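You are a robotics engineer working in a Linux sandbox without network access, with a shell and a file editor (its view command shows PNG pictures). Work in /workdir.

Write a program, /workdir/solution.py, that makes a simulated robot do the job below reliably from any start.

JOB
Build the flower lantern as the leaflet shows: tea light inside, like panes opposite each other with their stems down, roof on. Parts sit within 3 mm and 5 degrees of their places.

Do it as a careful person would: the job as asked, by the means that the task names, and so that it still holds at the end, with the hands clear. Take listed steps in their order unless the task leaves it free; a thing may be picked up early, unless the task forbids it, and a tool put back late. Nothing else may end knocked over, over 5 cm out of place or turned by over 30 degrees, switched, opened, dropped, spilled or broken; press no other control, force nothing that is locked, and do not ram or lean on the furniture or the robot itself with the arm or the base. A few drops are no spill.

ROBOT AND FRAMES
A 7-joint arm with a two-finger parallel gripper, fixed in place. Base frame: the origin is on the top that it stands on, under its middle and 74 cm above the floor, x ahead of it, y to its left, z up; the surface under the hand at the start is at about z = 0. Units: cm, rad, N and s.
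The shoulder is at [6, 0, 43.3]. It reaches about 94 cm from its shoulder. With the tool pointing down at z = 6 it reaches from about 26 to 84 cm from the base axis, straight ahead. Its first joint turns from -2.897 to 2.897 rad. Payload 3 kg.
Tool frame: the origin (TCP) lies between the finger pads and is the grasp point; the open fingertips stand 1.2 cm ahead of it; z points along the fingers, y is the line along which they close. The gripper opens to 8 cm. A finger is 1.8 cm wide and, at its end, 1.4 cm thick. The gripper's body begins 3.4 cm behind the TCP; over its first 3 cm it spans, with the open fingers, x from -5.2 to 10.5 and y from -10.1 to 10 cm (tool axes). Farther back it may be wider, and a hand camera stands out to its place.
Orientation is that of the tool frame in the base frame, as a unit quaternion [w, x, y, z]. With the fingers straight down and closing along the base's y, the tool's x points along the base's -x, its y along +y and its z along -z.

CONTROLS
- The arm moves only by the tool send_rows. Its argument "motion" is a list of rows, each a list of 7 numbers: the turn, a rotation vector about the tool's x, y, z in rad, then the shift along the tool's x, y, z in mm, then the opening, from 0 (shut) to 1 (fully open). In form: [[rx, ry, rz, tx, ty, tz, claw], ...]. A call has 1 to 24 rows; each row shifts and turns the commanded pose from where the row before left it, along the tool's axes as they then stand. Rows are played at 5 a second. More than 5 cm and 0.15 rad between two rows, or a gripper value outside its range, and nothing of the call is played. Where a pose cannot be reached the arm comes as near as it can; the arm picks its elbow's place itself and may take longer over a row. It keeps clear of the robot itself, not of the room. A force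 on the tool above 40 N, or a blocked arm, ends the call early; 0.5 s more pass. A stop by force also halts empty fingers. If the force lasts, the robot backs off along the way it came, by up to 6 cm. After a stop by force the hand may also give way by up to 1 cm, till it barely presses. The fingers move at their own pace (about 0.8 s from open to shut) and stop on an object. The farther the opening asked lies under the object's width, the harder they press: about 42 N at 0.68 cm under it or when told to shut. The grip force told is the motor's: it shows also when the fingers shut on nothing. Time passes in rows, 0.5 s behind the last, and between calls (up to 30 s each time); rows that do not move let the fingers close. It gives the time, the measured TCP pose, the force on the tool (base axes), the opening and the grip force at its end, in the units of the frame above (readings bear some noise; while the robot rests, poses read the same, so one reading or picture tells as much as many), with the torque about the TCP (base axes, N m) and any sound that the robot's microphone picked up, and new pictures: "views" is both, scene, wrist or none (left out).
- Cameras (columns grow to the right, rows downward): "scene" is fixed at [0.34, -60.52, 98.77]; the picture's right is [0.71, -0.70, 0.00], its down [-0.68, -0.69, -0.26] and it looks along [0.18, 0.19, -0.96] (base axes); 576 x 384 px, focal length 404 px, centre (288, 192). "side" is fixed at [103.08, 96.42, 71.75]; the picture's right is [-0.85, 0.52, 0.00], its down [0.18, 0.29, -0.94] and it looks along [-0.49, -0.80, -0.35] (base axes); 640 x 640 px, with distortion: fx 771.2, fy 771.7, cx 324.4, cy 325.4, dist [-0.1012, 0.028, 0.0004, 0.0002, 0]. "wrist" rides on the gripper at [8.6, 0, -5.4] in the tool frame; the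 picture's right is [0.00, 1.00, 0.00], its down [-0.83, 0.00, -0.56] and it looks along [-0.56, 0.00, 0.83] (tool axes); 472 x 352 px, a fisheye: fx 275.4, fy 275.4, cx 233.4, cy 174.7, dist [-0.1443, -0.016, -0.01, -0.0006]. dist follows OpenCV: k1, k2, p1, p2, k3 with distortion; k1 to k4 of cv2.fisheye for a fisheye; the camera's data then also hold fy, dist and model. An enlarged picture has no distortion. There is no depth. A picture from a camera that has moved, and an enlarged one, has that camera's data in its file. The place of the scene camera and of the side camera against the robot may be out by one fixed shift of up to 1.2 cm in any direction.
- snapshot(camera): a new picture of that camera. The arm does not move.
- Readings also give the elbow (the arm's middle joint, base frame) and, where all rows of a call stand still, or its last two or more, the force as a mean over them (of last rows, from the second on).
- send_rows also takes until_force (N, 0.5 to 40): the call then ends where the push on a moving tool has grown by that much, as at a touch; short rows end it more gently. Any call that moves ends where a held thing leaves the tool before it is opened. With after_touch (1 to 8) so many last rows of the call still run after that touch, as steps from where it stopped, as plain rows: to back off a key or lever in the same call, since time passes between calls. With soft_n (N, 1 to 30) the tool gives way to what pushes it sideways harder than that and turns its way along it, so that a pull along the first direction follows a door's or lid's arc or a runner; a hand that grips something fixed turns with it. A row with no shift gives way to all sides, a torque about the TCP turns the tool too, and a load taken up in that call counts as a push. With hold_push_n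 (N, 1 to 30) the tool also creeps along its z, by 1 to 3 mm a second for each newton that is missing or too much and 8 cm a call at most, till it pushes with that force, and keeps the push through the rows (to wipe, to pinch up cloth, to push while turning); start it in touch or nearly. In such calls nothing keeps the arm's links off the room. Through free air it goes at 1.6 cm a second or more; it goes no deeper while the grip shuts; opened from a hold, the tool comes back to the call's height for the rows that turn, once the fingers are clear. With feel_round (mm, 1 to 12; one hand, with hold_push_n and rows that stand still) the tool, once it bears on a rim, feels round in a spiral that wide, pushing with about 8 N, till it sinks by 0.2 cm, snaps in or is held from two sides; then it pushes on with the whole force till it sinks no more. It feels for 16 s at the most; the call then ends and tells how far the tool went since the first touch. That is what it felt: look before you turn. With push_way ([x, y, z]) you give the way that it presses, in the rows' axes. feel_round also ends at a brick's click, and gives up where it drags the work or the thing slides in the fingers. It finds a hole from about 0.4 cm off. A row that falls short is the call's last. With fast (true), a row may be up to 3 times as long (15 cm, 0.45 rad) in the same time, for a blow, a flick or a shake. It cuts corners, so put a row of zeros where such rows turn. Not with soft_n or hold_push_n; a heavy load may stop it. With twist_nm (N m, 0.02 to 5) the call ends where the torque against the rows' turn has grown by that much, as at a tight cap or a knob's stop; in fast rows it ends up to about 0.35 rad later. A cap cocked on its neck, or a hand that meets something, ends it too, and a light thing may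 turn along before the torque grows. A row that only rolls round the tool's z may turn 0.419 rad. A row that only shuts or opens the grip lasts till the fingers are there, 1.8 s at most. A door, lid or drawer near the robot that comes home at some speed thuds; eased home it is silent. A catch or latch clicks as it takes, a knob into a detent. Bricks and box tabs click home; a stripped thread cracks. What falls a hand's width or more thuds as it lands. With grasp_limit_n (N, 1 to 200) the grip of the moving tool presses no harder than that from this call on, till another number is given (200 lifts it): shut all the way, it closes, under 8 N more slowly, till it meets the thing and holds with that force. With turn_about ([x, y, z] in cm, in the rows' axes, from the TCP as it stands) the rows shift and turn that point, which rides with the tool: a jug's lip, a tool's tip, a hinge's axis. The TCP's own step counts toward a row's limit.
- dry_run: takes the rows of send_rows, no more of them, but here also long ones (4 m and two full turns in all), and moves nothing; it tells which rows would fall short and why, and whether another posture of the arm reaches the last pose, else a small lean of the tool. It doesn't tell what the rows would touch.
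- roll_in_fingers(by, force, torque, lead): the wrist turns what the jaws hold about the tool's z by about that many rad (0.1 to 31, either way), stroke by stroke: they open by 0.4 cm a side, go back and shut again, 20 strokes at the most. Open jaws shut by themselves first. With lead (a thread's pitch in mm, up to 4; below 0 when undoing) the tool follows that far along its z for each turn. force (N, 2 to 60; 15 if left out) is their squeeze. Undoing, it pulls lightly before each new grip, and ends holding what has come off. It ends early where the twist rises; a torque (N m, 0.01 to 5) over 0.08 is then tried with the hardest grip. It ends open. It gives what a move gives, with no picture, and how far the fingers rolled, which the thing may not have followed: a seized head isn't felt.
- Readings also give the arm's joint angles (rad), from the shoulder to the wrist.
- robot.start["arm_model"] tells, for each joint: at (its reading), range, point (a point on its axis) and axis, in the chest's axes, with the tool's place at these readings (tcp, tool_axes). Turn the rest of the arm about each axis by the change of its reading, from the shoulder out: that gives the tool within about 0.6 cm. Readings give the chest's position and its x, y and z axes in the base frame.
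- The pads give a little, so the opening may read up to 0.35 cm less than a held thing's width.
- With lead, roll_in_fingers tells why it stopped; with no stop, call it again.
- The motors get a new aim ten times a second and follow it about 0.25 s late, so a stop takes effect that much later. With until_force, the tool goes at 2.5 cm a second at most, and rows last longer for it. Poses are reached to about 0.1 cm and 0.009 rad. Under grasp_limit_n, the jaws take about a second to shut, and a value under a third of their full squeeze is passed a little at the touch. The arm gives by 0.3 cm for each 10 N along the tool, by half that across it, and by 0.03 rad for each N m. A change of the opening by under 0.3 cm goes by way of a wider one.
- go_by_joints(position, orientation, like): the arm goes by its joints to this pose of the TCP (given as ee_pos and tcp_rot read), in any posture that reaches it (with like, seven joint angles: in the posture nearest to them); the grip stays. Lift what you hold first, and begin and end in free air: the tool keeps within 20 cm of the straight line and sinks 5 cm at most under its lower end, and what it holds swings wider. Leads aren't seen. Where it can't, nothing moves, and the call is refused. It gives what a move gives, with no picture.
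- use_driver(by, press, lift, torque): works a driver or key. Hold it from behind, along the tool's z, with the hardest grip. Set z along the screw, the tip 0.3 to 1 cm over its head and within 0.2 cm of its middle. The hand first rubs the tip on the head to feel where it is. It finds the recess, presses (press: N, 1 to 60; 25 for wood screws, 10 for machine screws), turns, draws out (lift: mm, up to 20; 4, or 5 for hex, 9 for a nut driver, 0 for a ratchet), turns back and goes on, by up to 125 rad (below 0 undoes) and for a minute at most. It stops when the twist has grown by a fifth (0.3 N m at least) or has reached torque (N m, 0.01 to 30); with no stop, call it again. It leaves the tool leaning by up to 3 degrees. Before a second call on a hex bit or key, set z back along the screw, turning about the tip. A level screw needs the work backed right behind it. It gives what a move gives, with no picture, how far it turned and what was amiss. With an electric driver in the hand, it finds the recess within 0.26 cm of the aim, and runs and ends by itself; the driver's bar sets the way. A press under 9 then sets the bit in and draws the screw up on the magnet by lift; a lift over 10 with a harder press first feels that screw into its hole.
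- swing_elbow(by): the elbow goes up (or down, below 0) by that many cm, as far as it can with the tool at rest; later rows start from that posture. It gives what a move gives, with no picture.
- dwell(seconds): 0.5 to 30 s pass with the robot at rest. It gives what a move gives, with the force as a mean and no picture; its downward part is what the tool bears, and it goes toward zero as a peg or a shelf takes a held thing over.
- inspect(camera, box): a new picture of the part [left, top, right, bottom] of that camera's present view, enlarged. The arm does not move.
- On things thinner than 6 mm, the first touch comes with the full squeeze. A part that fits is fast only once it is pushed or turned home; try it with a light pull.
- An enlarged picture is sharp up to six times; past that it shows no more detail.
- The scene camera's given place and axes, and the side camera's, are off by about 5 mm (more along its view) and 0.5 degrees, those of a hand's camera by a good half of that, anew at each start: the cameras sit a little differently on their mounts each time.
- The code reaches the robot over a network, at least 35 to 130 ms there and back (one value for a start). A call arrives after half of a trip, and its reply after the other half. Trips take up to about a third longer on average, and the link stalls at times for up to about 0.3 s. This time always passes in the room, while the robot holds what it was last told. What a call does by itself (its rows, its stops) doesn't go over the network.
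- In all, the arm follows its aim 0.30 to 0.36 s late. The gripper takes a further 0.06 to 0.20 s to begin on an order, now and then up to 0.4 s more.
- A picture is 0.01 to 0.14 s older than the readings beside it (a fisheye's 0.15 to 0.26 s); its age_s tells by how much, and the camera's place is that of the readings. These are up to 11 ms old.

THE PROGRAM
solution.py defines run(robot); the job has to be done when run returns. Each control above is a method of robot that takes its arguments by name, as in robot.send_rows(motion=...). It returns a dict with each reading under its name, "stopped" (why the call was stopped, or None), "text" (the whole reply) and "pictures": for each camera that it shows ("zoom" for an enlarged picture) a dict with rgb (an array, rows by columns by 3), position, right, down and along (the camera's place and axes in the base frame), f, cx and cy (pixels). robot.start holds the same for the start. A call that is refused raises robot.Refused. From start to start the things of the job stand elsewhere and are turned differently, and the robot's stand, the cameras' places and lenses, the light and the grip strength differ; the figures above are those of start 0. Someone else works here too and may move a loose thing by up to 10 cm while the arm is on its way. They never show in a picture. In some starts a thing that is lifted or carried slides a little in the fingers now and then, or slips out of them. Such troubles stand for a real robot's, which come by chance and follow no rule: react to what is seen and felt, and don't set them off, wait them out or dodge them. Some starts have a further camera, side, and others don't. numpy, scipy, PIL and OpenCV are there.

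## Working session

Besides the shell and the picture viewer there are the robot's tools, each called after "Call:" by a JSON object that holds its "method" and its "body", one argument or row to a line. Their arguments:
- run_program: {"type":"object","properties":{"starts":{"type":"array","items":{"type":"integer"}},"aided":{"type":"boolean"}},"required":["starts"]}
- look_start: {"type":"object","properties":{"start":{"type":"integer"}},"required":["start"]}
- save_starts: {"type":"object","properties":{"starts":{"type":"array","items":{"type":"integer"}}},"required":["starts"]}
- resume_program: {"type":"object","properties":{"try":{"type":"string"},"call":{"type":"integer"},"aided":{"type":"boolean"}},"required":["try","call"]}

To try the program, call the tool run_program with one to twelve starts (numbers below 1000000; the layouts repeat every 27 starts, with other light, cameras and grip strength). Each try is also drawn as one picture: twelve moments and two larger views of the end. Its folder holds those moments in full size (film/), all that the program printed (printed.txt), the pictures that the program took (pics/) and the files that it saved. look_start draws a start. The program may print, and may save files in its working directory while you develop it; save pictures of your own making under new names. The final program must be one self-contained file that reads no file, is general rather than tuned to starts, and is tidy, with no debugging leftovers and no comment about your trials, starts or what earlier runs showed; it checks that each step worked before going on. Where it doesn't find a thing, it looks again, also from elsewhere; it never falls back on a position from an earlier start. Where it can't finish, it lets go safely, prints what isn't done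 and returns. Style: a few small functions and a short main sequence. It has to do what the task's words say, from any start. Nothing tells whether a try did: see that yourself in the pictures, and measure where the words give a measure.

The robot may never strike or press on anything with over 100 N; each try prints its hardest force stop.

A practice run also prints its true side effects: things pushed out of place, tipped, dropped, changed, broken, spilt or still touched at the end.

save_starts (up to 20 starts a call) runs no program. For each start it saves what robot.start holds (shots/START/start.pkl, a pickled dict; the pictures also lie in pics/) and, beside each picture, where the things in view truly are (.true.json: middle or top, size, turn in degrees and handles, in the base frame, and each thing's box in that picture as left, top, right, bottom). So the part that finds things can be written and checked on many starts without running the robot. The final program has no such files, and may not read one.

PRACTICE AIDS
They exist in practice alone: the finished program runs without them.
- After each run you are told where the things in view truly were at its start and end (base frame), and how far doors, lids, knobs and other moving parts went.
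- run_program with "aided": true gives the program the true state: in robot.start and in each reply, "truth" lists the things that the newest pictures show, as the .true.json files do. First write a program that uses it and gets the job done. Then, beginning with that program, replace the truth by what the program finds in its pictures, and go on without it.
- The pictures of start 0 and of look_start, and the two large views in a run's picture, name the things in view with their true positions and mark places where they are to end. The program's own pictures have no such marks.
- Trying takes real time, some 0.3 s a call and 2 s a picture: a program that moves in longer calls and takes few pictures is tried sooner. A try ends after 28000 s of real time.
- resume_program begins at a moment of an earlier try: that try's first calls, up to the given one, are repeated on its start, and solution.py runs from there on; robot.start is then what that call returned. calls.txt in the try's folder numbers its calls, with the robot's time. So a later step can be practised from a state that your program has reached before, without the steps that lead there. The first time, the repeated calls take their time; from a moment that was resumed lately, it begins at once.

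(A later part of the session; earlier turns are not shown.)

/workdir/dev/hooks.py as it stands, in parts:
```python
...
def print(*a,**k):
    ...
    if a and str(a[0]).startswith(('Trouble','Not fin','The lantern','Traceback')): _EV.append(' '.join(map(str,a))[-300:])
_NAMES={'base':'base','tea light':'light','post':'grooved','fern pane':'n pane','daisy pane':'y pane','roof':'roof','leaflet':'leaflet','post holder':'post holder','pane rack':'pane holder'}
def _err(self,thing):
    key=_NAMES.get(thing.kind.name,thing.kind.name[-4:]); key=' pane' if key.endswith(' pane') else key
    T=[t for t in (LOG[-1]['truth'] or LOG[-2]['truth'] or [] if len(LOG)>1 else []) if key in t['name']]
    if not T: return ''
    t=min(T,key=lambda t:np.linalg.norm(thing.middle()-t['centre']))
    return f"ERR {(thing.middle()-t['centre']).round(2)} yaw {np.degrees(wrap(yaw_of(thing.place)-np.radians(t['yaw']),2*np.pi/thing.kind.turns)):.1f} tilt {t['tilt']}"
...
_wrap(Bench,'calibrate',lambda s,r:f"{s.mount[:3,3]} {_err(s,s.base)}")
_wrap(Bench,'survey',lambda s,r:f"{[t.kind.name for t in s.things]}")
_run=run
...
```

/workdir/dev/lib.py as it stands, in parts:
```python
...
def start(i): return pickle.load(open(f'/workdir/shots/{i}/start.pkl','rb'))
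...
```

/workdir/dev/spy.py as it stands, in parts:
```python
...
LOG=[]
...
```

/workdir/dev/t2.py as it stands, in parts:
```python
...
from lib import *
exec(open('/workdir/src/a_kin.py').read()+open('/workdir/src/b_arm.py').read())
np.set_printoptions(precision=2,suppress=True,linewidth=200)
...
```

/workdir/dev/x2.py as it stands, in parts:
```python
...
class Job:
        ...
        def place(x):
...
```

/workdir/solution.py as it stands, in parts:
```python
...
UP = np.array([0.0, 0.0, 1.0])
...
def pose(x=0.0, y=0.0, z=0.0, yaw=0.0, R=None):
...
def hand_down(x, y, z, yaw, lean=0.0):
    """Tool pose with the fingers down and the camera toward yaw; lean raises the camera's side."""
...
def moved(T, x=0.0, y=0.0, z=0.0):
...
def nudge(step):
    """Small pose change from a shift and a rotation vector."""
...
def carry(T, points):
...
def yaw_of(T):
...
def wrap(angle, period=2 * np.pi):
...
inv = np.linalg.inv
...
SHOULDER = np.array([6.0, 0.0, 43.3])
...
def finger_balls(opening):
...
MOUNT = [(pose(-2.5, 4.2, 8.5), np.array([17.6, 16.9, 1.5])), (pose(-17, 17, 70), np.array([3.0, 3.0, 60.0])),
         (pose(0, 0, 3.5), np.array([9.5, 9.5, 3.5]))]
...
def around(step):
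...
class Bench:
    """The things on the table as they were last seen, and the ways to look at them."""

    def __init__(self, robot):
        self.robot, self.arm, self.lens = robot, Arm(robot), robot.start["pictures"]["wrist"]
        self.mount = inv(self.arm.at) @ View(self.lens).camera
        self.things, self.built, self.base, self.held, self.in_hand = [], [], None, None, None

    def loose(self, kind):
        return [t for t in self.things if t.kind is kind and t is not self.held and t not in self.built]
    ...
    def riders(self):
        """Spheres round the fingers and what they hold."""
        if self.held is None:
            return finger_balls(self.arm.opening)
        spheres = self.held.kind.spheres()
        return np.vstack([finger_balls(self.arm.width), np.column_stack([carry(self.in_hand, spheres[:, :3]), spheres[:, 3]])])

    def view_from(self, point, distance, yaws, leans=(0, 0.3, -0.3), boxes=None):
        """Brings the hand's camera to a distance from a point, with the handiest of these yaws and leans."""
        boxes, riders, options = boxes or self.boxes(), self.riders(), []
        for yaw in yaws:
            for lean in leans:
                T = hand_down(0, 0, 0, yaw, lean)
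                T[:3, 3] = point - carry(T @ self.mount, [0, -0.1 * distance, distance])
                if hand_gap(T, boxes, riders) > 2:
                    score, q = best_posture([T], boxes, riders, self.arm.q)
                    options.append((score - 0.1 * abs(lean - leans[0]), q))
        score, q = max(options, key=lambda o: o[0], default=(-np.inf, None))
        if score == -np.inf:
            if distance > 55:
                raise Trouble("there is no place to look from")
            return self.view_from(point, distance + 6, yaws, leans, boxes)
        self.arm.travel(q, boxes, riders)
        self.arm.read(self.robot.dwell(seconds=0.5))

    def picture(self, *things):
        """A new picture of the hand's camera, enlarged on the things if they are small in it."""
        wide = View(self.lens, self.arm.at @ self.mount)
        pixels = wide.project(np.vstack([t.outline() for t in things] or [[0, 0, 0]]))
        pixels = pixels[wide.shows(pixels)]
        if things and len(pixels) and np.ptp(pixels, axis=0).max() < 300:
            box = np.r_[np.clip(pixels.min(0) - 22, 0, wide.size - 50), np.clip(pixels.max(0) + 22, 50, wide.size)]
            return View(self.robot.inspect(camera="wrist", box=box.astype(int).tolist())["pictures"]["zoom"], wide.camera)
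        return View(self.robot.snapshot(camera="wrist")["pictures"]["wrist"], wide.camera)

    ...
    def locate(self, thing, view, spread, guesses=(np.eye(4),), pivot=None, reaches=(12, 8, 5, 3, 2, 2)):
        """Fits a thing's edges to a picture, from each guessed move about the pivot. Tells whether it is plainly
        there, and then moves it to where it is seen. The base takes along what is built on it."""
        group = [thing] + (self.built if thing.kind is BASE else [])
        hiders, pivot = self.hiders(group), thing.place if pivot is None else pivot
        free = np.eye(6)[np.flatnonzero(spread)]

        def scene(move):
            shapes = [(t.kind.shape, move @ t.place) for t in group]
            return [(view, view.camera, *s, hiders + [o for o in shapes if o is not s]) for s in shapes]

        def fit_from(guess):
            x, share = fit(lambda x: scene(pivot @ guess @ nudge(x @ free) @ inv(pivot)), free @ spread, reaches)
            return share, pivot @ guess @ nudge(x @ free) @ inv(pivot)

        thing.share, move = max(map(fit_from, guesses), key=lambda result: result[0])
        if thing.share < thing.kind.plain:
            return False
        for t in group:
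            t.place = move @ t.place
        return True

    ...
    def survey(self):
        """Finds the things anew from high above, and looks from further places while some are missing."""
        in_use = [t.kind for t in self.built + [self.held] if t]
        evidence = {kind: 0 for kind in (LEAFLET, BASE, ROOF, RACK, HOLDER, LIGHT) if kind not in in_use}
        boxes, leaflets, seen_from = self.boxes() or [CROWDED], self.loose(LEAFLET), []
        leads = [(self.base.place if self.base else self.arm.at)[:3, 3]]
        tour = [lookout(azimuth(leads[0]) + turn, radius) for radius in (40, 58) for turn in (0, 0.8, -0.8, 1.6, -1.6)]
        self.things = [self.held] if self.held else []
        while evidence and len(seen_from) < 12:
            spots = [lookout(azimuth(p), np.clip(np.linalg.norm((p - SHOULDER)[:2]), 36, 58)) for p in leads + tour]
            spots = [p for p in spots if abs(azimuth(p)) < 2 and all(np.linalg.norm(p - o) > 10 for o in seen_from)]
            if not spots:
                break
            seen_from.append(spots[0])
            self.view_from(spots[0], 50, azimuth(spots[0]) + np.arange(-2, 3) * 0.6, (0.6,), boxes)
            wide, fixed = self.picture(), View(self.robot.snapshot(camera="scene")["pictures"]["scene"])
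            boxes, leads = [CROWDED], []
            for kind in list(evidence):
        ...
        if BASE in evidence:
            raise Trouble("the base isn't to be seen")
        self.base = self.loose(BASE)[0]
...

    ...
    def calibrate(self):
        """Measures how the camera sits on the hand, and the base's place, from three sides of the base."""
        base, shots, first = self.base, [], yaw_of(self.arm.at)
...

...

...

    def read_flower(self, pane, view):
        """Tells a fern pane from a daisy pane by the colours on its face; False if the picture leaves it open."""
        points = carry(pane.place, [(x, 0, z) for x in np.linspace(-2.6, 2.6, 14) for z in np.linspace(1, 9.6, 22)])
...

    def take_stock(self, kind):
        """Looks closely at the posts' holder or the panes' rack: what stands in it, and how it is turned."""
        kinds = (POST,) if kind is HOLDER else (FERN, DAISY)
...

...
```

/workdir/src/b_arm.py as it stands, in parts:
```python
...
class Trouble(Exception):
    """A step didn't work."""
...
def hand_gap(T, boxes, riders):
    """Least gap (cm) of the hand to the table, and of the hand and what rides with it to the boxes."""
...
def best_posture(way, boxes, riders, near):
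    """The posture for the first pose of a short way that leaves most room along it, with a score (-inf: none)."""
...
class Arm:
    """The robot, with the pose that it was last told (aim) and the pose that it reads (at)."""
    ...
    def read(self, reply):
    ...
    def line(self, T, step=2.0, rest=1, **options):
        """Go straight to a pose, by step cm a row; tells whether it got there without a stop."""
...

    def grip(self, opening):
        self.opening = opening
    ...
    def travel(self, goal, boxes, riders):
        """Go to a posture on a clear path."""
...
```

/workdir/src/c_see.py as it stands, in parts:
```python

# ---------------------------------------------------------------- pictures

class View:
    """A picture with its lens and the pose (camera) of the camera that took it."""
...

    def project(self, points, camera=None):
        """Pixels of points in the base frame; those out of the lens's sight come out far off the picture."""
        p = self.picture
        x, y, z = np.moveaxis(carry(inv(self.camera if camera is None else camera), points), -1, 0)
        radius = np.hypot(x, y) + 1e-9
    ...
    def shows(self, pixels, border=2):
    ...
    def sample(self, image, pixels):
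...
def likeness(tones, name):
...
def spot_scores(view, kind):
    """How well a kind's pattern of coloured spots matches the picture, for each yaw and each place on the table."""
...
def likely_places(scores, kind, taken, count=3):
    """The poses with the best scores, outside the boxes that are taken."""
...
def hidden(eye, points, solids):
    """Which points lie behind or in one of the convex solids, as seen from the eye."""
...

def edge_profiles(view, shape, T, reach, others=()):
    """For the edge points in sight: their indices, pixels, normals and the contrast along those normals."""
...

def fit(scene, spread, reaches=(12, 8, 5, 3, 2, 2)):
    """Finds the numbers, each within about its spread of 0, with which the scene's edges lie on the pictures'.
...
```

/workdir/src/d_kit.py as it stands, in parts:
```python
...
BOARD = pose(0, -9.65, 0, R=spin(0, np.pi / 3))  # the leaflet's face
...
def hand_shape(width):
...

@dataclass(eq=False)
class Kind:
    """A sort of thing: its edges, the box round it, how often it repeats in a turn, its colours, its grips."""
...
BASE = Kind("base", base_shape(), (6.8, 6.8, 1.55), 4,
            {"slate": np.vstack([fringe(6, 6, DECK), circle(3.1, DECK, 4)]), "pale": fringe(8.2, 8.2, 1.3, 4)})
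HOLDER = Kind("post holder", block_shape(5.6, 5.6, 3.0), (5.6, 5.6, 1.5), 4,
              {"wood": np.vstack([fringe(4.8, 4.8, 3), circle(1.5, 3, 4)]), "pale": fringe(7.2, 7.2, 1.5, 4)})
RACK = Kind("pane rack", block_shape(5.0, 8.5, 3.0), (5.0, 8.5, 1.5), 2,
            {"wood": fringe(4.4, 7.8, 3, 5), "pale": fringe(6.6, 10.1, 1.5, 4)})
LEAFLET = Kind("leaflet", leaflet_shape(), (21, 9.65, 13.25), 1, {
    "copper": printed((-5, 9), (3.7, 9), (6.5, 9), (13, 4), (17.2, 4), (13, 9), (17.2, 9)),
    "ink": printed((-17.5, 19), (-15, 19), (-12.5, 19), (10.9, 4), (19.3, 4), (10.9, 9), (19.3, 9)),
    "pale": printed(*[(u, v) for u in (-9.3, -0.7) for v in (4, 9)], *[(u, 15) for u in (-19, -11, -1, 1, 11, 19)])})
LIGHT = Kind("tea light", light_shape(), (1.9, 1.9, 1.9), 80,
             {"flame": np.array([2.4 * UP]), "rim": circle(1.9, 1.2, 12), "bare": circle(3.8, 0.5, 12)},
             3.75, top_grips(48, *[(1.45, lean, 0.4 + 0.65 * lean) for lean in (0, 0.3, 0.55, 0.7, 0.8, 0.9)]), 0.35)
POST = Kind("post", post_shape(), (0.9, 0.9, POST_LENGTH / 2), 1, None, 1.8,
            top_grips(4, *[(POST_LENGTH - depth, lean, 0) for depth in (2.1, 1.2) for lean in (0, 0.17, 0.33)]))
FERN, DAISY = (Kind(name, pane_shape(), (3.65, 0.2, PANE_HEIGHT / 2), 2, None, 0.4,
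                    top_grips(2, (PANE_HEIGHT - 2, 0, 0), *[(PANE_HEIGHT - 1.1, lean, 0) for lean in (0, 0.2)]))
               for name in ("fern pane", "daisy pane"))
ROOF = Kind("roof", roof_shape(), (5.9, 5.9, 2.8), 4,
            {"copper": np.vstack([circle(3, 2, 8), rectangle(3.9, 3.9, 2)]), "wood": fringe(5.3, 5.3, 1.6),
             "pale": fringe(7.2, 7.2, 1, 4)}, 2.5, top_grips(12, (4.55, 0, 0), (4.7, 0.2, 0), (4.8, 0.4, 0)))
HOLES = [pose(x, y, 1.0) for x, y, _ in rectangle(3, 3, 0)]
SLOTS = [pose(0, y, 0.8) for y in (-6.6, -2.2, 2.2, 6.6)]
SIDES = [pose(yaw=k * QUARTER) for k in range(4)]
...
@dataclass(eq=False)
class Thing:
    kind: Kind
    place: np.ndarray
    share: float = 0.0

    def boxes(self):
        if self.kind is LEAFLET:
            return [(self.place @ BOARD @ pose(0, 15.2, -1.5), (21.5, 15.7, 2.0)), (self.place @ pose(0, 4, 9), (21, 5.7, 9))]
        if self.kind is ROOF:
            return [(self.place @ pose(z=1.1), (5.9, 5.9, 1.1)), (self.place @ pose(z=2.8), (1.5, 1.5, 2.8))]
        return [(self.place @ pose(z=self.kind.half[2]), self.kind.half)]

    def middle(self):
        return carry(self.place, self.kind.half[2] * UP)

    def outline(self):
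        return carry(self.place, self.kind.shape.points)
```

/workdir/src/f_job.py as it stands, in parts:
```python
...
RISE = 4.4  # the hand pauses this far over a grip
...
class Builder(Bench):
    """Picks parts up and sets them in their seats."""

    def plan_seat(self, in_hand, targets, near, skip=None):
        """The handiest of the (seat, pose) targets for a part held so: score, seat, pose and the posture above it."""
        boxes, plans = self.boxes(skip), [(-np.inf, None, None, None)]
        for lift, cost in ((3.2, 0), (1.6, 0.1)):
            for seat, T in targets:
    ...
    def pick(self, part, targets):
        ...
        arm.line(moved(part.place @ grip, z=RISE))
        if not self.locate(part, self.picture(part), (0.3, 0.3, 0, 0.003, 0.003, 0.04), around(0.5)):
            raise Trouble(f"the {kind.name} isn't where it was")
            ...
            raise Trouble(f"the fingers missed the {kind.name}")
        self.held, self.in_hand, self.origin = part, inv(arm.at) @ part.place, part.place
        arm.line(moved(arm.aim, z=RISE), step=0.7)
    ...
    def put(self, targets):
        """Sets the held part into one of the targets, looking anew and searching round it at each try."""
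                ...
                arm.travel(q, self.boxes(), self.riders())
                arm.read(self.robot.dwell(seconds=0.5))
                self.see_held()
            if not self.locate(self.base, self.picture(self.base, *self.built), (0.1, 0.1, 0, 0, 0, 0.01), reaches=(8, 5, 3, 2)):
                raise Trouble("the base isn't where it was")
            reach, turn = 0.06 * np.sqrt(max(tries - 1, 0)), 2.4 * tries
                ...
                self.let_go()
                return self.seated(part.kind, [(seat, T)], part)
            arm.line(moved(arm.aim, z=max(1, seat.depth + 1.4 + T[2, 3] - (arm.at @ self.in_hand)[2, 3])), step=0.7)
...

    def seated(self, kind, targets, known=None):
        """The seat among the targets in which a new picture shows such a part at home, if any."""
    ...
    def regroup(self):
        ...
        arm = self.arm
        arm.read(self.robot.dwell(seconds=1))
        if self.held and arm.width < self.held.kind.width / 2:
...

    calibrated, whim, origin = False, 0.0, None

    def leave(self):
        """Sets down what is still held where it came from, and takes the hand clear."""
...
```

```bash
cd /workdir && grep -B7 -A3 "roof has slipped" runs/012_start5/log.txt | cut -c1-200; n=$(grep -B2 "roof has slipped" runs/012_start5/log.txt | head -1 | awk '{print $1}'); grep -n "" runs/012_start5/calls.txt | sed -n "$((n-2)),$((n+3))p" | cut -c1-250; cat runs/012_start5/printed.txt | head
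```

```text
   316 go_b 473.8 [6.35, 32.32, 8.94] F [-0.4  0.  -0.7] T [0.0, 0.02, -0.02] w 4.17 0.1 q [ 1.43  0.58  0.28  2.4   2.44 -0.24  0.36] dq 0.07  
   317 send 474.9 [6.35, 32.34, 8.94] F [ 0.1  0.1 -0.1] T [-0.01, -0.04, 0.01] w 4.17 0.0  
LOC pick roof ok 0.79 pic [79] f258 [ 6.4 32.5  2.8] d [ 0.15 -0.01 -0.  ] [ 0.     0.    -0.001] ERR [-0.02  0.06 -0.  ] yaw 0.5 tilt 0
   319 send 476.2 [6.36, 32.52, 8.19] F [ 0.  -0.3 -0.8] T [0.0, -0.02, -0.02] w 4.17 0.1  
   320 send 478.8 [6.22, 32.55, 4.66] F [-0.8 -0.6  0.1] T [-0.02, 0.01, 0.01] w 4.17 0.0  
   321 send 480.5 [6.2, 32.55, 4.68] F [-0.1  0.   0.6] T [0.08, -0.32, 0.07] w 2.5 36.5  
   322 send 483.4 [6.37, 32.48, 9.02] F [0.2 0.2 0.1] T [-0.01, 0.0, 0.0] w 0.01 28.5 stopped in row 8: the held thing left the tool; the commande 
Trouble: the roof has slipped out
   323 dwel 484.9 [6.37, 32.48, 9.02] F [-0.   0.1  0. ] T [0.0, 0.0, -0.01] w 0.01 29.2  
   324 send 486.4 [6.37, 32.62, 13.51] F [ 0.   1.  -0.1] T [-0.02, 0.02, -0.02] w 0.01 29.0  
   325 go_b 487.8 [6.45, 32.61, 17.53] F [ 0.4 -0.6  0.2] T [0.03, 0.01, 0.0] w 0.01 29.1 q [ 1.06  0.4   0.63  2.43  2.58 -0.45  0.18] dq 0.01  
319:319 480.5 s send_rows
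320:320 483.4 s send_rows
321:321 484.9 s dwell
322:322 486.4 s send_rows
323:323 487.8 s go_by_joints
324:324 490.0 s go_by_joints
Trouble: the tea light isn't where it was
Trouble: the roof has slipped out
The lantern is built.
```

```bash
cd /workdir && python3 - <<'EOF'
import re
p='src/c_see.py'; s=open(p).read()
old=s[s.index('def edge_profiles('):s.index('def fit(scene')]
new='''def in_sight(view, points, others):
    """Which points the picture shows, past the other (shape, pose) pairs."""
    seen = view.shows(view.project(points), 3)
    for shape, T in others:
        seen &= ~hidden(carry(inv(T), view.camera[:3, 3]), carry(inv(T), points), shape.solids)
    return seen


def edges_in_sight(view, shapes, others):
    """Of these (shape, pose) pairs, the edge points that the picture shows, and their directions."""
    points = np.vstack([carry(T, shape.points) for shape, T in shapes])
    along = np.vstack([shape.along @ T[:3, :3].T for shape, T in shapes])
    seen = in_sight(view, points, shapes + others)
    return points[seen], along[seen]


def across(view, points, along):
    """The pixels of edge points, and the picture's directions along and across their edges."""
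    pixels = view.project(points)
    tangent = view.project(points + 0.05 * along) - pixels
    tangent /= np.linalg.norm(tangent, axis=-1, keepdims=True) + 1e-6
    return pixels, tangent, tangent[..., ::-1] * [1, -1]


def best_move(view, points, along, moves):
    """Of many moves of some edge points, the one after which they lie on the picture's clearest edges."""
    stride, turns = len(points) // 160 + 1, moves[:, :3, :3].transpose(0, 2, 1)
    pixels, _, normal = across(view, points[::stride] @ turns + moves[:, None, :3, 3], along[::stride] @ turns)
    contrast = ((view.sample(view.smooth, pixels + normal) - view.sample(view.smooth, pixels - normal)) ** 2).sum(-1)
    return moves[(contrast / (contrast + 0.6)).sum(1).argmax()]


def match_edges(view, points, along, reach):
    """For each edge point, the nearest clear edge of the picture within reach (pixels): place, normal, strength."""
    pixels, tangent, normal = across(view, points, along)
    steps = np.arange(-2 * reach - 1, 2 * reach + 2) / 2
    strip = sum(view.sample(view.smooth, (pixels + s * tangent)[:, None] + steps[:, None] * normal[:, None])
                for s in (-1.5, 0, 1.5)) / 3
    contrast, offsets = np.linalg.norm(strip[:, 2:] - strip[:, :-2], axis=-1), steps[2:-2]
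    left, mid, right = contrast[:, :-2], contrast[:, 1:-1], contrast[:, 2:]
    strength = np.where((mid >= left) & (mid > right), mid ** 2 / (mid ** 2 + 0.2 ** 2), 0)
    rows, best = np.arange(len(points)), (strength * np.exp(-(offsets / reach) ** 2)).argmax(1)
    a, b, c = left[rows, best], mid[rows, best], right[rows, best]
    offset = offsets[best] + 0.25 * np.clip((c - a) / np.maximum(2 * b - a - c, 1e-6), -1, 1)
    return pixels + offset[:, None] * normal, normal, strength[rows, best]


'''
s=s.replace(old,new)
old=s[s.index('def fit(scene'):]
new='''def fit(shots, spread, reaches):
    """Finds the numbers, each within about its spread of 0, with which edges come to lie on the pictures' edges.

    A shot is (view, edge points, their directions, move), where move(numbers) tells how the points move.
    Gives the numbers and the share of the points that found their edge."""
    spread, x = np.asarray(spread, float), np.zeros(len(spread))
    if min(len(points) for _, points, _, _ in shots) < 15:
        return x, 0.0
    for reach in reaches:
        matches = [match_edges(view, carry(move(x), points), along @ move(x)[:3, :3].T, reach)
                   for view, points, along, move in shots]
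        target, normal, strength = map(np.concatenate, zip(*matches))

        def misses(numbers):
            pixels = np.vstack([view.project(carry(move(numbers), points)) for view, points, _, move in shots])
            return ((pixels - target) * normal).sum(1)

        miss, step = misses(x), np.zeros(len(x))
        slope = np.column_stack([(misses(x + 1e-3 * s) - miss) / 1e-3 for s in np.diag(spread)])
        for scale in (1, 0.5, 0.25, 0.25):
            weight = 0.1 * strength / (1 + ((miss + slope @ step) / (scale * reach)) ** 2) ** 2
            step = -np.linalg.solve(slope.T * weight @ slope + np.eye(len(x)), slope.T * weight @ miss + x / spread)
        x = x + step * spread
    return x, float(np.mean(strength * (np.abs(miss + slope @ step) < 1.2)))
'''
s=s.replace(old,new)
s=s.replace('''    def project(self, points, camera=None):''','''    def project(self, points):''').replace("inv(self.camera if camera is None else camera)","inv(self.camera)")
open(p,'w').write(s)

p='src/d_kit.py'; s=open(p).read()
old=s[s.index('@dataclass(eq=False)\nclass Thing'):]
new='''class Thing:
    """One thing at its place, with the parts that stand in it."""

    def __init__(self, kind, place=np.eye(4), parts=()):
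        self.kind, self.place, self.parts = kind, place, list(parts)

    def family(self):
        return [self] + self.parts

    def move(self, move):
        for thing in self.family():
            thing.place = move @ thing.place

    def shapes(self):
        return [(thing.kind.shape, thing.place) for thing in self.family()]

    def outline(self):
        return np.vstack([carry(T, shape.points) for shape, T in self.shapes()])

    def middle(self):
        return carry(self.place, self.kind.half[2] * UP)

    def boxes(self):
        if self.kind is LEAFLET:
            return [(self.place @ BOARD @ pose(0, 15.2, -1.5), (21.5, 15.7, 2.0)),
                    (self.place @ pose(0, 4, 9), (21, 5.7, 9))]
        if self.kind is ROOF:
            return [(self.place @ pose(z=1.1), (5.9, 5.9, 1.1)), (self.place @ pose(z=2.8), (1.5, 1.5, 2.8))]
        return [(self.place @ pose(z=self.kind.half[2]), self.kind.half)]
'''
s=s.replace(old,new)
s=s.replace('''for v in (4, 9)], *[(u, 15) for u in (-19, -11, -1, 1, 11, 19)])})''','''for v in (4, 9)], *[(u, 15) for u in (-19, -11, -1, 1, 11, 19)])},
    plain=0.42)''')
open(p,'w').write(s)
EOF
cat > src/e_bench.py <<'EOF'


# ---------------------------------------------------------------- seeing what is where

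CROWDED = (pose(z=13.5), (200, 200, 13.5))  # the space in which things may stand
FLAT = (0.4, 0.4, 0, 0, 0, 0.04)  # how far a fit may shift and turn a thing, along and about its x, y and z
LOOSE = (0.2, 0.2, 0.2, 0.02, 0.02, 0.04)
STAY = [np.eye(4)]
AROUND = [pose(x, y) for x, y in ((0, 0), (0.5, 0), (-0.5, 0), (0, 0.5), (0, -0.5))]
NEARBY = np.array([pose(x, y, 0, yaw) for x in np.linspace(-3, 3, 21) for y in np.linspace(-3, 3, 21)
                   for yaw in np.linspace(-0.16, 0.16, 9)])
SURE = 0.15  # how much plainer a thing must be when its place was only guessed from colours


def azimuth(point):
    return np.arctan2(point[1], point[0] - SHOULDER[0])


def lookout(angle, radius):
    return np.array([SHOULDER[0] + radius * np.cos(angle), radius * np.sin(angle), 0])


class Bench:
    """The things on the table as they were last seen, and the ways to look at them."""

    def __init__(self, robot):
        self.robot, self.arm, self.lens = robot, Arm(robot), robot.start["pictures"]["wrist"]
        self.mount = inv(self.arm.at) @ View(self.lens).camera
        self.base, self.leaflet = Thing(BASE), Thing(LEAFLET)
        self.holder = Thing(HOLDER, parts=[Thing(POST, hole) for hole in HOLES])
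        self.rack = Thing(RACK, parts=[Thing(FERN, slot) for slot in SLOTS])
        self.missing = [self.leaflet, self.base, self.rack, self.holder, Thing(ROOF), Thing(LIGHT)]
        self.found, self.held, self.in_hand = [], None, None

    def things(self):
        return [thing for whole in self.found for thing in whole.family()]

    def loose(self, *kinds):
        return [t for t in self.things() if t.kind in kinds and t not in self.base.parts]

    def take_away(self, part):
        for group in [self.found] + [whole.parts for whole in self.found]:
            if part in group:
                group.remove(part)

    def boxes(self, skip=None):
        return [box for t in self.things() if t is not skip for box in t.boxes()]

    def riders(self):
        """Spheres round the fingers and what they hold."""
        if self.held is None:
            return finger_balls(self.arm.opening)
        spheres = self.held.kind.spheres()
        spheres[:, :3] = carry(self.in_hand, spheres[:, :3])
        return np.vstack([finger_balls(self.arm.width), spheres])

    def hiders(self, thing):
        """The shapes that may stand between the camera and a thing."""
        shapes = [(t.kind.shape, t.place) for t in self.things() if t not in thing.family()]
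        if self.held not in (None, thing):
            shapes.append((self.held.kind.shape, self.arm.at @ self.in_hand))
        return shapes + [(hand_shape(self.arm.width), self.arm.at)]

    def view_from(self, point, distance, yaws, leans=(0, 0.3, -0.3), boxes=None):
        """Brings the hand's camera to a distance from a point, with the handiest of these yaws and leans."""
        boxes, riders, options = boxes or self.boxes(), self.riders(), []
        for yaw in yaws:
            for lean in leans:
                T = hand_down(0, 0, 0, yaw, lean)
                T[:3, 3] = point - carry(T @ self.mount, [0, -0.1 * distance, distance])
                if hand_gap(T, boxes, riders) > 2:
                    score, q = best_posture([T], boxes, riders, self.arm.q)
                    options.append((score - 0.1 * abs(lean - leans[0]), q))
        score, q = max(options, key=lambda o: o[0], default=(-np.inf, None))
        if score == -np.inf:
            if distance > 55:
                raise Trouble("there is no place to look from")
            return self.view_from(point, distance + 6, yaws, leans, boxes)
        self.arm.travel(q, boxes, riders)
        self.arm.rest()

    def picture(self, *things):
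        """A new picture of the hand's camera, enlarged on the things if they are small in it."""
        wide = View(self.lens, self.arm.at @ self.mount)
        pixels = wide.project(np.vstack([t.outline() for t in things] or [[0, 0, 0]]))
        pixels = pixels[wide.shows(pixels)]
        if things and len(pixels) and np.ptp(pixels, axis=0).max() < 300:
            box = np.r_[np.clip(pixels.min(0) - 22, 0, wide.size - 50), np.clip(pixels.max(0) + 22, 50, wide.size)]
            reply = self.robot.inspect(camera="wrist", box=box.astype(int).tolist())
            return View(reply["pictures"]["zoom"], wide.camera)
        return View(self.robot.snapshot(camera="wrist")["pictures"]["wrist"], wide.camera)

    def locate(self, thing, view, spread, guesses=STAY, pivot=None, reaches=(12, 8, 5, 3, 2, 2), sure=0):
        """Fits a thing's edges to a picture, from each guessed move about the pivot.

        Tells whether it is plainly there, and then moves it to where it is seen."""
        hiders, pivot = self.hiders(thing), thing.place if pivot is None else pivot
        free = np.eye(6)[np.flatnonzero(spread)]

        def fit_from(guess):
            first = pivot @ guess @ inv(pivot)

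            def move(x):
                return pivot @ guess @ nudge(x @ free) @ inv(pivot @ guess)

            edges = edges_in_sight(view, [(shape, first @ T) for shape, T in thing.shapes()], hiders)
            x, share = fit([(view, *edges, move)], free @ spread, reaches)
            return share, move(x) @ first

        thing.share, move = max(map(fit_from, guesses), key=lambda result: result[0])
        if thing.share >= thing.kind.plain + sure:
            thing.move(move)
        return thing.share >= thing.kind.plain + sure

    def confirm(self, thing, rough, wide):
        """Whether both a wide and an enlarged picture show a thing's edges near this rough place."""
        before = thing.place
        turn = wrap(yaw_of(rough) - yaw_of(before), 2 * np.pi / thing.kind.turns)
        thing.move(pose(*rough[:3, 3], yaw_of(before) + turn) @ inv(before))
        if wide.shows(wide.project(thing.outline())).mean() > 0.7:
            edges = edges_in_sight(wide, thing.shapes(), self.hiders(thing))
            thing.move(best_move(wide, *edges, rough @ NEARBY @ inv(rough)))
            if (self.locate(thing, wide, FLAT, reaches=(4, 3, 2, 2), sure=SURE / 2)
                    and self.locate(thing, self.picture(thing), FLAT, sure=SURE)):
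                return True
        thing.move(before @ inv(thing.place))
        return False

    def survey(self):
        """Finds the things anew from high above, and looks from further places while some are missing."""
        boxes = self.boxes() or [CROWDED]
        leads = [(self.base.place if self.found else self.arm.at)[:3, 3]]
        tour = [lookout(azimuth(leads[0]) + turn, radius) for radius in (40, 58) for turn in (0, 0.8, -0.8, 1.6, -1.6)]
        self.found, self.missing = [], self.found + self.missing
        evidence, seen_from = dict.fromkeys(self.missing, 0), []
        while self.missing and len(seen_from) < 12:
            spots = [lookout(azimuth(p), np.clip(np.linalg.norm((p - SHOULDER)[:2]), 36, 58)) for p in leads + tour]
            spots = [p for p in spots if abs(azimuth(p)) < 2 and all(np.linalg.norm(p - o) > 10 for o in seen_from)]
            if not spots:
                break
            seen_from.append(spots[0])
            self.view_from(spots[0], 50, azimuth(spots[0]) + np.arange(-2, 3) * 0.6, (0.6,), boxes)
            wide, fixed = self.picture(), View(self.robot.snapshot(camera="scene")["pictures"]["scene"])
            boxes, leads = [CROWDED], []
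            for thing in list(self.missing):
                evidence[thing] += spot_scores(wide, thing.kind) + 0.5 * spot_scores(fixed, thing.kind)
                places = likely_places(evidence[thing], thing.kind, self.boxes() + MOUNT[2:])
                if any(self.confirm(thing, place, wide) for place in places):
                    self.missing.remove(thing)
                    self.found.append(thing)
                else:
                    leads.append(places[0][:3, 3])
        if self.base in self.missing:
            raise Trouble("the base isn't to be seen")

    def calibrate(self):
        """Measures how the camera sits on the hand, and the base's place, from three sides of the base."""
        base, shots, first = self.base, [], yaw_of(self.arm.at)

        def shift(x):
            return base.place @ pose(x[6], x[7], 0, x[8]) @ inv(base.place)

        for k in range(3):
            self.view_from(base.middle(), 22, first + k * 2.1 + np.array([0, 0.35, -0.35]))
            view = self.picture(base)
            shots.append((view, *edges_in_sight(view, base.shapes(), self.hiders(base)),
                          lambda x, camera=view.camera: camera @ inv(camera @ nudge(x[:6])) @ shift(x)))
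        x, share = fit(shots, [0.3] * 3 + [0.006] * 3 + [0.3, 0.3, 0.03], (20, 16, 12, 8, 5, 3, 2, 2))
        if share < 0.7:
            raise Trouble("the base isn't where it was")
        self.mount = self.mount @ nudge(x[:6])
        base.move(shift(x))

    def read_flower(self, pane, view):
        """Tells a fern pane from a daisy pane by the colours on its face; False if the picture leaves it open."""
        points = carry(pane.place, [(x, 0, z) for x in np.linspace(-2.6, 2.6, 14) for z in np.linspace(1, 9.6, 22)])
        points = points[in_sight(view, points, self.hiders(pane))]
        if len(points) < 60 or abs((inv(pane.place) @ view.camera)[1, 3]) < 4:
            return False
        tones = view.sample(view.tones(), view.project(points))
        green, pink = likeness(tones, "green").mean(), likeness(tones, "pink").mean()
        pane.kind = FERN if green > pink else DAISY
        return max(green, pink) > 1.6 * min(green, pink)

    def take_stock(self, store):
        """Looks closely at the posts' holder or the panes' rack: what stands in it, and how it is turned."""
        kinds, stands, guesses = ((POST,), HOLES, SIDES) if store is self.holder else ((FERN, DAISY), SLOTS, AROUND)
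        yaws = yaw_of(store.place) + np.pi / 6 * np.array([2, 3, 4, 8, 9, 10] + [0, 6] * (store is self.holder))
        taken, unseen = sum(t.kind in kinds for t in self.base.parts + [self.held] if t), []
        for look in range(3 if store in self.found and taken < 4 else 0):
            self.view_from(store.middle() + 6 * UP, 28, yaws)
            view = self.picture(store)
            yaws = [y for y in yaws if abs(wrap(y - yaw_of(self.arm.at))) > 1] or yaws
            if look == 0:
                if not self.locate(store, view, FLAT, AROUND):
                    raise Trouble(f"the {store.kind.name} isn't where it was")
                store.parts = [Thing(kinds[0], store.place @ stand) for stand in stands]
                unseen = list(store.parts)
            for part in list(unseen):
                if self.locate(part, view, FLAT, guesses) and (part.kind is POST or self.read_flower(part, view)):
                    unseen.remove(part)
            if len(unseen) <= taken:
                break
        store.parts = [part for part in store.parts if part not in unseen]
EOF
python3 - <<'EOF'
p='/workdir/src/b_arm.py'; s=open(p).read()
s=s.replace('''    def grip(self, opening):''','''    def rest(self):
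        self.read(self.robot.dwell(seconds=0.5))

    def grip(self, opening):''')
open(p,'w').write(s)
p='/workdir/src/f_job.py'; s=open(p).read()
s=s.replace('''    """Picks parts up and sets them in their seats."""
''','''    """Picks parts up and sets them in their seats."""

    def __init__(self, robot):
        super().__init__(robot)
        self.calibrated, self.whim, self.origin = False, 0.0, None
''').replace('''    calibrated, whim, origin = False, 0.0, None

''','')
s=s.replace("around(0.5)","AROUND").replace("arm.read(self.robot.dwell(seconds=0.5))","arm.rest()").replace("arm.read(self.robot.dwell(seconds=1))","arm.rest()")
s=s.replace('''        self.held, self.in_hand, self.origin = part''','''        self.take_away(part)
        self.held, self.in_hand, self.origin = part''')
s=s.replace("self.picture(self.base, *self.built)","self.picture(self.base)")
s=s.replace('''                return self.seated(part.kind, [(seat, T)], part)''','''                return self.seated(part.kind, [(seat, T)])''')
old=s[s.index('    def seated('):s.index('    def leave(')]
new='''    def seated(self, kind, targets):
        """The seat among the targets in which a new picture shows such a part at home, if any."""
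        parts = {seat: Thing(kind, self.base.place @ T) for seat, T in targets}
        view = self.picture(*parts.values())
        for seat, part in parts.items():
            home = part.place
            if self.locate(part, view, LOOSE, [pose(z=h) for h in np.arange(0, min(seat.depth, 3) + 0.1, 0.5)]):
                miss = inv(home) @ part.place
                if np.linalg.norm(miss[:2, 3]) < 0.25 and miss[2, 3] < 0.35 and np.linalg.norm(miss[:2, 2]) < 0.06:
                    self.base.parts.append(Thing(kind, home))
                    return seat

    def regroup(self):
        """After a trouble: backs off, notes whether the part is still held, and looks at everything again."""
        arm = self.arm
        arm.rest()
        if self.held and arm.width < self.held.kind.width / 2:
            if self.held.kind.spots:
                self.missing.append(Thing(self.held.kind))
            self.held = None
        if arm.at[2, 3] < 38:
            arm.line(moved(arm.aim, z=RISE if self.found else 38 - arm.at[2, 3]), step=1.5)
        self.survey()
        if not self.calibrated:
            self.calibrate()
            self.calibrated = True
        self.take_stock(self.holder)
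        self.take_stock(self.rack)

    def install(self, kind, seats):
        """Brings a part of this kind into one of the seats, starting over after a trouble; gives that seat."""
        targets = [(seat, T) for seat in seats for T in seat.poses]
        for attempt in range(6):
            self.whim = 0.04 * attempt
            try:
                if attempt or not self.calibrated:
                    self.regroup()
                if not self.held:
                    if not self.loose(kind):
                        raise Trouble(f"no {kind.name} is to be seen")
                    self.pick(max(self.loose(kind), key=lambda t: np.linalg.norm(t.middle() - SHOULDER)), targets)
                seat = self.put(targets)
                if seat:
                    return seat
                raise Trouble(f"the {kind.name} isn't seen in its seat")
            except Trouble as trouble:
                print("Trouble:", trouble)
        raise Trouble(f"the {kind.name} isn't in its place")

'''
s=s.replace(old,new)
open(p,'w').write(s)
p='/workdir/dev/hooks.py'; s=open(p).read()
s=s.replace('''f"{[t.kind.name for t in s.things]}")''','''f"missing {[t.kind.name for t in s.missing]}")''')
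s=s.replace("'pane rack':'pane holder'}","'pane rack':'pane holder'}\nimport sys")
s=s.replace("if key.endswith(' pane') else key","if thing.kind in (FERN,DAISY) else key").replace("if key in t['name']]","if key in t['name'] and (key!=' pane' or 'holder' not in t['name'])]")
s+='''
'''
open(p,'w').write(s)
EOF
cat > dev/only_survey.py <<'EOF'

def _run(robot):
    b=Builder(robot)
    try:
        b.regroup()
    except Trouble as t: print('Trouble:',t)
    print('The lantern: pics',len(LOG),'t',b.arm.reply['time_s'],'missing',[t.kind.name for t in b.missing],[t.kind.name[0] for t in b.holder.parts+b.rack.parts])
EOF
cat src/[a-g]_*.py dev/spy.py dev/hooks.py dev/only_survey.py > solution.py; python3 -c "import solution"
```

```text
(no output)
```

Call:
{"method": "run_program", "body": {
  "starts": [0,5,4],
  "aided": true
}}

```text
start 0: the program ran to its end; ended at 43 s after 40 calls; force stops 0; side effects: none; picture: runs/013_start0/film.png
truly, at the start (base frame, cm): slate lantern base middle [20.1, -41.1, 1.6], turned -77.0 degrees; battery tea light middle [33.1, -41.4, 1.9], turned 162.0 degrees; grooved post middle [24.5, -19.2, 7.2], turned -100.0 degrees; grooved post middle [30.4, -20.3, 7.2], turned -10.0 degrees; grooved post middle [23.4, -25.1, 7.2], turned -10.0 degrees; grooved post middle [29.3, -26.2, 7.2], turned 80.0 degrees; fern pane middle [22.0, -65.1, 6.1], turned -76.0 degrees; daisy pane middle [26.3, -64.0, 6.1], turned -76.0 degrees; fern pane middle [30.5, -62.9, 6.1], turned -76.0 degrees; daisy pane middle [34.8, -61.8, 6.1], turned -76.0 degrees; lantern roof middle [25.3, -3.8, 2.8], turned -67.0 degrees; lantern leaflet middle [54.0, -40.2, 13.3], turned -84.0 degrees; post holder middle [26.9, -22.7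, 1.5], turned -100.0 degrees
truly, at the end (base frame, cm): slate lantern base middle [20.1, -41.1, 1.6], turned -77.0 degrees; battery tea light middle [33.1, -41.4, 1.9], turned 162.0 degrees; grooved post middle [24.5, -19.2, 7.2], turned -100.0 degrees; grooved post middle [30.4, -20.3, 7.2], turned -10.0 degrees; grooved post middle [23.4, -25.1, 7.2], turned -10.0 degrees; grooved post middle [29.3, -26.2, 7.2], turned 80.0 degrees; fern pane middle [22.0, -65.1, 6.1], turned -76.0 degrees; daisy pane middle [26.3, -64.0, 6.1], turned -76.0 degrees; fern pane middle [30.5, -62.9, 6.1], turned -76.0 degrees; daisy pane middle [34.8, -61.8, 6.1], turned -76.0 degrees; lantern roof middle [25.3, -3.8, 2.8], turned -67.0 degrees; pane holder middle [28.4, -63.5, 1.5], turned -76.0 degrees; lantern leaflet middle [54.0, -40.2, 13.3], turned -84.0 degrees
The lantern: pics 17 t 43.2 missing [] ['p', 'p', 'p', 'p', 'f', 'd', 'f', 'd']

start 5: the program ran to its end; ended at 74 s after 67 calls; force stops 0; side effects: none; picture: runs/013_start5/film.png
truly, at the start (base frame, cm): slate lantern base middle [37.6, 8.9, 1.6], turned 177.0 degrees; battery tea light middle [51.8, 26.4, 1.9], turned -138.0 degrees; grooved post middle [18.1, 15.3, 7.2], turned -14.0 degrees; grooved post middle [19.6, 21.2, 7.2], turned 76.0 degrees; grooved post middle [24.0, 13.9, 7.2], turned 76.0 degrees; grooved post middle [25.4, 19.7, 7.2], turned 166.0 degrees; fern pane middle [66.9, 7.4, 6.1], turned 13.0 degrees; daisy pane middle [65.9, 11.6, 6.1], turned 13.0 degrees; fern pane middle [64.9, 15.9, 6.1], turned 13.0 degrees; daisy pane middle [63.9, 20.2, 6.1], turned 13.0 degrees; lantern roof middle [6.4, 32.4, 2.8], turned -6.0 degrees; lantern leaflet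 middle [39.8, 47.3, 13.3], turned 6.0 degrees; post holder middle [21.8, 17.5, 1.5], turned -14.0 degrees
truly, at the end (base frame, cm): slate lantern base middle [37.6, 8.9, 1.6], turned 177.0 degrees; battery tea light middle [51.8, 26.4, 1.9], turned -138.0 degrees; grooved post middle [18.1, 15.3, 7.2], turned -14.0 degrees; grooved post middle [19.6, 21.2, 7.2], turned 76.0 degrees; grooved post middle [24.0, 13.9, 7.2], turned 76.0 degrees; grooved post middle [25.4, 19.7, 7.2], turned 166.0 degrees; fern pane middle [66.9, 7.4, 6.1], turned 13.0 degrees; daisy pane middle [65.9, 11.6, 6.1], turned 13.0 degrees; fern pane middle [64.9, 15.9, 6.1], turned 13.0 degrees; daisy pane middle [63.9, 20.2, 6.1], turned 13.0 degrees; lantern roof middle [6.4, 32.4, 2.8], turned -6.0 degrees; pane holder middle [65.4, 13.8, 1.5], turned 13.0 degrees
The lantern: pics 33 t 74.3 missing [] ['p', 'p', 'p', 'p', 'f', 'd', 'f', 'd']

start 4: the program ran to its end; ended at 86 s after 78 calls; force stops 0; side effects: none; picture: runs/013_start4/film.png
truly, at the start (base frame, cm): slate lantern base middle [42.6, -29.6, 1.6], turned -67.0 degrees; battery tea light middle [83.3, -34.6, 1.9], turned -19.0 degrees; grooved post middle [21.9, -22.1, 7.2], turned -6.0 degrees; grooved post middle [22.6, -16.2, 7.2], turned 84.0 degrees; grooved post middle [27.9, -22.8, 7.2], turned 84.0 degrees; grooved post middle [28.5, -16.8, 7.2], turned 174.0 degrees; fern pane middle [66.1, -23.8, 6.1], turned -8.0 degrees; daisy pane middle [66.7, -19.4, 6.1], turned -8.0 degrees; fern pane middle [67.3, -15.0, 6.1], turned -8.0 degrees; daisy pane middle [68.0, -10.7, 6.1], turned -8.0 degrees; lantern roof middle [9.4, -24.3, 2.8], turned 4.0 degrees; post holder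 middle [25.2, -19.5, 1.5], turned -6.0 degrees
truly, at the end (base frame, cm): slate lantern base middle [42.6, -29.6, 1.6], turned -67.0 degrees; battery tea light middle [83.3, -34.6, 1.9], turned -19.0 degrees; grooved post middle [21.9, -22.1, 7.2], turned -6.0 degrees; grooved post middle [22.6, -16.2, 7.2], turned 84.0 degrees; grooved post middle [27.9, -22.8, 7.2], turned 84.0 degrees; grooved post middle [28.5, -16.8, 7.2], turned 174.0 degrees; fern pane middle [66.1, -23.8, 6.1], turned -8.0 degrees; daisy pane middle [66.7, -19.4, 6.1], turned -8.0 degrees; fern pane middle [67.3, -15.0, 6.1], turned -8.0 degrees; daisy pane middle [68.0, -10.7, 6.1], turned -8.0 degrees; lantern roof middle [9.4, -24.3, 2.8], turned 4.0 degrees; pane holder middle [67.0, -17.2, 1.5], turned -8.0 degrees
The lantern: pics 37 t 86.3 missing [] ['p', 'p', 'p', 'p', 'f', 'd', 'f', 'd']
```

```bash
cd /workdir && cat > dev/sum.py <<'EOF'
import sys,re,collections,numpy as np
good=collections.defaultdict(list); bad=collections.defaultdict(list); errs=collections.defaultdict(list)
for d in sys.argv[1:]:
    for l in open(d+'/log.txt'):
        m=re.match(r'LOC (\S+) (.*?) (ok|NO) (\S+) pic \[(\d*)\] f(\d+).*?ERR \[(.*?)\] yaw (\S+)',l)
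        if not m: continue
        who,kind,ok,sh,pic,f,e,yaw=m.groups(); e=np.array(e.split(),float); sh=float(sh); kind=kind.replace('fern ','').replace('daisy ','')
        key=(who+('W' if f=='275' and who=='confirm' else ''),kind); lim=1.0 if who=='confirm' else 0.3
        right=np.linalg.norm(e)<lim and abs(float(yaw))<5
        (good if right else bad)[key].append(sh)
        if ok=='ok': errs[key].append(np.linalg.norm(e))
        if ok=='ok' and not right and key[0]!='confirmW': print('FALSE+',d[5:],who,kind,sh,'pic',pic,e,yaw)
        if ok=='NO' and right: print('miss',d[5:],who,kind,sh,'pic',pic,'f',f)
for k in sorted(set(good)|set(bad)):
    g,b=np.sort(good[k]),np.sort(bad[k])
    print(*k,'good',len(g),g[:3],np.median(g) if len(g) else '','| bad',len(b),b[::-1][:3],'| maxerr %.2f'%max(errs[k] or [0]))
EOF
python3 dev/sum.py runs/013_*; grep -c "snap" runs/013_*/calls.txt; grep "LOC confirm" runs/013_start4/log.txt | cut -c13-90 | head -40
```

```text
miss 013_start4 confirm post holder 0.6 pic 3 f 676
miss 013_start4 confirm post holder 0.6 pic 4 f 677
miss 013_start4 confirm post holder 0.59 pic 9 f 883
miss 013_start4 confirm post holder 0.58 pic 10 f 883
miss 013_start4 confirm pane rack 0.63 pic 19 f 699
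miss 013_start5 confirm post holder 0.57 pic 0 f 275
miss 013_start5 confirm roof 0.61 pic 3 f 646
miss 013_start5 confirm roof 0.54 pic 0 f 275
miss 013_start5 confirm leaflet 0.45 pic 7 f 209
miss 013_start5 confirm post holder 0.63 pic 8 f 719
miss 013_start5 confirm pane rack 0.63 pic 16 f 722
confirm base good 3 [0.83 0.96 0.97] 0.96 | bad 0 [] | maxerr 0.40
confirm leaflet good 2 [0.45 0.61] 0.53 | bad 0 [] | maxerr 0.22
confirm pane rack good 2 [0.63 0.63] 0.63 | bad 0 [] | maxerr 0.00
confirm post holder good 6 [0.58 0.59 0.6 ] 0.6 | bad 0 [] | maxerr 0.10
confirm roof good 4 [0.61 0.73 0.83] 0.78 | bad 0 [] | maxerr 0.34
confirm tea light good 3 [0.75 0.77 0.89] 0.77 | bad 0 [] | maxerr 0.75
confirmW base good 3 [0.86 0.94 0.97] 0.94 | bad 0 [] | maxerr 0.44
confirmW leaflet good 6 [0.53 0.61 0.75] 0.75 | bad 8 [0.31 0.31 0.28] | maxerr 0.65
confirmW pane rack good 2 [0.63 0.72] 0.675 | bad 3 [0.47 0.45 0.37] | maxerr 0.38
confirmW post holder good 7 [0.57 0.61 0.62] 0.62 | bad 6 [0.48 0.46 0.42] | maxerr 0.47
confirmW roof good 5 [0.54 0.81 0.83] 0.83 | bad 1 [0.51] | maxerr 0.45
confirmW tea light good 3 [0.77 0.78 0.81] 0.78 | bad 0 [] | maxerr 0.89
take_stock pane good 12 [0.67 0.74 0.74] 0.78 | bad 0 [] | maxerr 0.14
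take_stock pane rack good 3 [0.72 0.72 0.81] 0.72 | bad 0 [] | maxerr 0.08
take_stock post good 12 [0.78 0.83 0.85] 0.875 | bad 0 [] | maxerr 0.10
take_stock post holder good 3 [0.7  0.79 0.79] 0.79 | bad 0 [] | maxerr 0.10
runs/013_start0/calls.txt:6
runs/013_start4/calls.txt:19
runs/013_start5/calls.txt:17
leaflet NO 0.35 pic [0] f275 [ 24.2 -19.4  13.2] d [ 0. -0.  0.] [ 0.  0. -0.]
leaflet NO 0.42 pic [0] f275 [ 29.2 -13.8  13.2] d [-0.  0.  0.] [ 0.  0. -0.]
leaflet NO 0.22 pic [0] f275 [ 25.2 -28.9  13.2] d [0. 0. 0.] [ 0.  0. -0.] 
base ok 0.97 pic [0] f275 [ 42.4 -30.    1.6] d [-0.08  0.05  0.  ] [ 0.     0
base ok 0.83 pic [2] f778 [ 42.4 -29.9   1.6] d [-0.02  0.08  0.  ] [ 0.     0
pane rack NO 0.44 pic [0] f275 [ 22.  -19.8   1.5] d [0. 0. 0.] [0. 0. 0.] 
pane rack NO 0.35 pic [0] f275 [ 25.  -19.5   1.5] d [0. 0. 0.] [0. 0. 0.] 
pane rack NO 0.36 pic [0] f275 [ 24.9 -15.3   1.5] d [0. 0. 0.] [0. 0. 0.] 
post holder ok 0.62 pic [0] f275 [ 25.2 -19.9   1.5] d [0.11 0.02 0.  ] [ 0.  
post holder NO 0.60 pic [3] f676 [ 25.2 -19.9   1.5] d [0. 0. 0.] [ 0.  0. -0.
post holder ok 0.62 pic [0] f275 [ 25.2 -19.9   1.5] d [0.06 0.06 0.  ] [0.   
post holder NO 0.60 pic [4] f677 [ 25.2 -19.9   1.5] d [0. 0. 0.] [ 0.  0. -0.
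post holder NO 0.32 pic [0] f275 [ 22.  -18.2   1.5] d [0. 0. 0.] [0. 0. 0.] E
roof ok 0.91 pic [0] f275 [  9.3 -24.7   2.8] d [0.04 0.09 0.  ] [ 0.     0.  
roof ok 0.83 pic [5] f585 [  9.3 -24.6   2.8] d [0.09 0.08 0.  ] [0.    0.    
tea light ok 0.78 pic [0] f275 [ 82.5 -34.9   1.9] d [0.07 0.06 0.  ] [0. 0. 0
tea light ok 0.89 pic [6] f808 [ 82.6 -34.9   1.9] d [0.1  0.11 0.  ] [0. 0. 0
leaflet NO 0.21 pic [7] f275 [ 23.9 -20.   13.2] d [-0. -0.  0.] [ 0.  0. -0.]
leaflet NO 0.23 pic [7] f275 [ 25.7 -32.4  13.2] d [0. 0. 0.] [0. 0. 0.] ERR [
leaflet NO 0.31 pic [7] f275 [19.4 -5.9 13.2] d [-0.  0.  0.] [0. 0. 0.] ERR [
pane rack NO 0.38 pic [7] f275 [ 25.1 -15.4   1.5] d [0. 0. 0.] [0. 0. 0.] 
pane rack NO 0.30 pic [7] f275 [ 24.  -22.5   1.5] d [0. 0. 0.] [0. 0. 0.] 
pane rack NO 0.38 pic [7] f275 [ 22.4 -19.9   1.5] d [0. 0. 0.] [ 0.  0. -0.] 
post holder ok 0.66 pic [7] f275 [ 25.2 -20.    1.5] d [-0.06 -0.05  0.  ] [ 0
post holder NO 0.59 pic [9] f883 [ 25.2 -20.    1.5] d [0. 0. 0.] [ 0.  0. -0.
post holder ok 0.65 pic [7] f275 [ 25.2 -20.    1.5] d [-0.07  0.06  0.  ] [ 0
post holder NO 0.58 pic [10] f883 [ 25.2 -20.    1.5] d [0. 0. 0.] [0. 0. 0.] 
post holder NO 0.42 pic [7] f275 [ 25.3 -17.9   1.5] d [0. 0. 0.] [ 0.  0. -0.
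leaflet ok 0.77 pic [11] f275 [39.9  9.3 13.3] d [-0.08  0.14  0.  ] [0.    0.
leaflet ok 0.77 pic [13] f275 [39.9  9.3 13.2] d [-0.01  0.01  0.  ] [ 0.  0. 
pane rack NO 0.43 pic [11] f275 [ 25.4 -17.2   1.5] d [-0.  0.  0.] [0. 0. 0.]
pane rack NO 0.41 pic [11] f275 [ 23.5 -20.3   1.5] d [0. 0. 0.] [0. 0. 0.] 
pane rack NO 0.42 pic [11] f275 [ 19.6 -20.7   1.5] d [ 0. -0.  0.] [0. 0. 0.]
post holder ok 0.66 pic [11] f275 [ 25.6 -19.6   1.5] d [-0.02 -0.24  0.  ] [ 
post holder ok 0.71 pic [14] f369 [ 25.6 -19.5   1.5] d [-0.05  0.06  0.  ] [0
pane rack NO 0.37 pic [15] f275 [-16.5 -39.9   1.5] d [0. 0. 0.] [0. 0. 0.] 
pane rack NO 0.20 pic [15] f275 [ 23.  -56.6   1.5] d [0. 0. 0.] [ 0.  0. -0.]
pane rack ok 0.72 pic [17] f275 [ 67.2 -17.5   1.5] d [-0.1   0.09  0.  ] [0. 
pane rack NO 0.63 pic [19] f699 [ 67.2 -17.5   1.5] d [ 0. -0.  0.] [0. 0. 0.]
pane rack NO 0.47 pic [17] f275 [-17.1 -36.4   1.5] d [0. 0. 0.] [ 0.  0. -0.]
```

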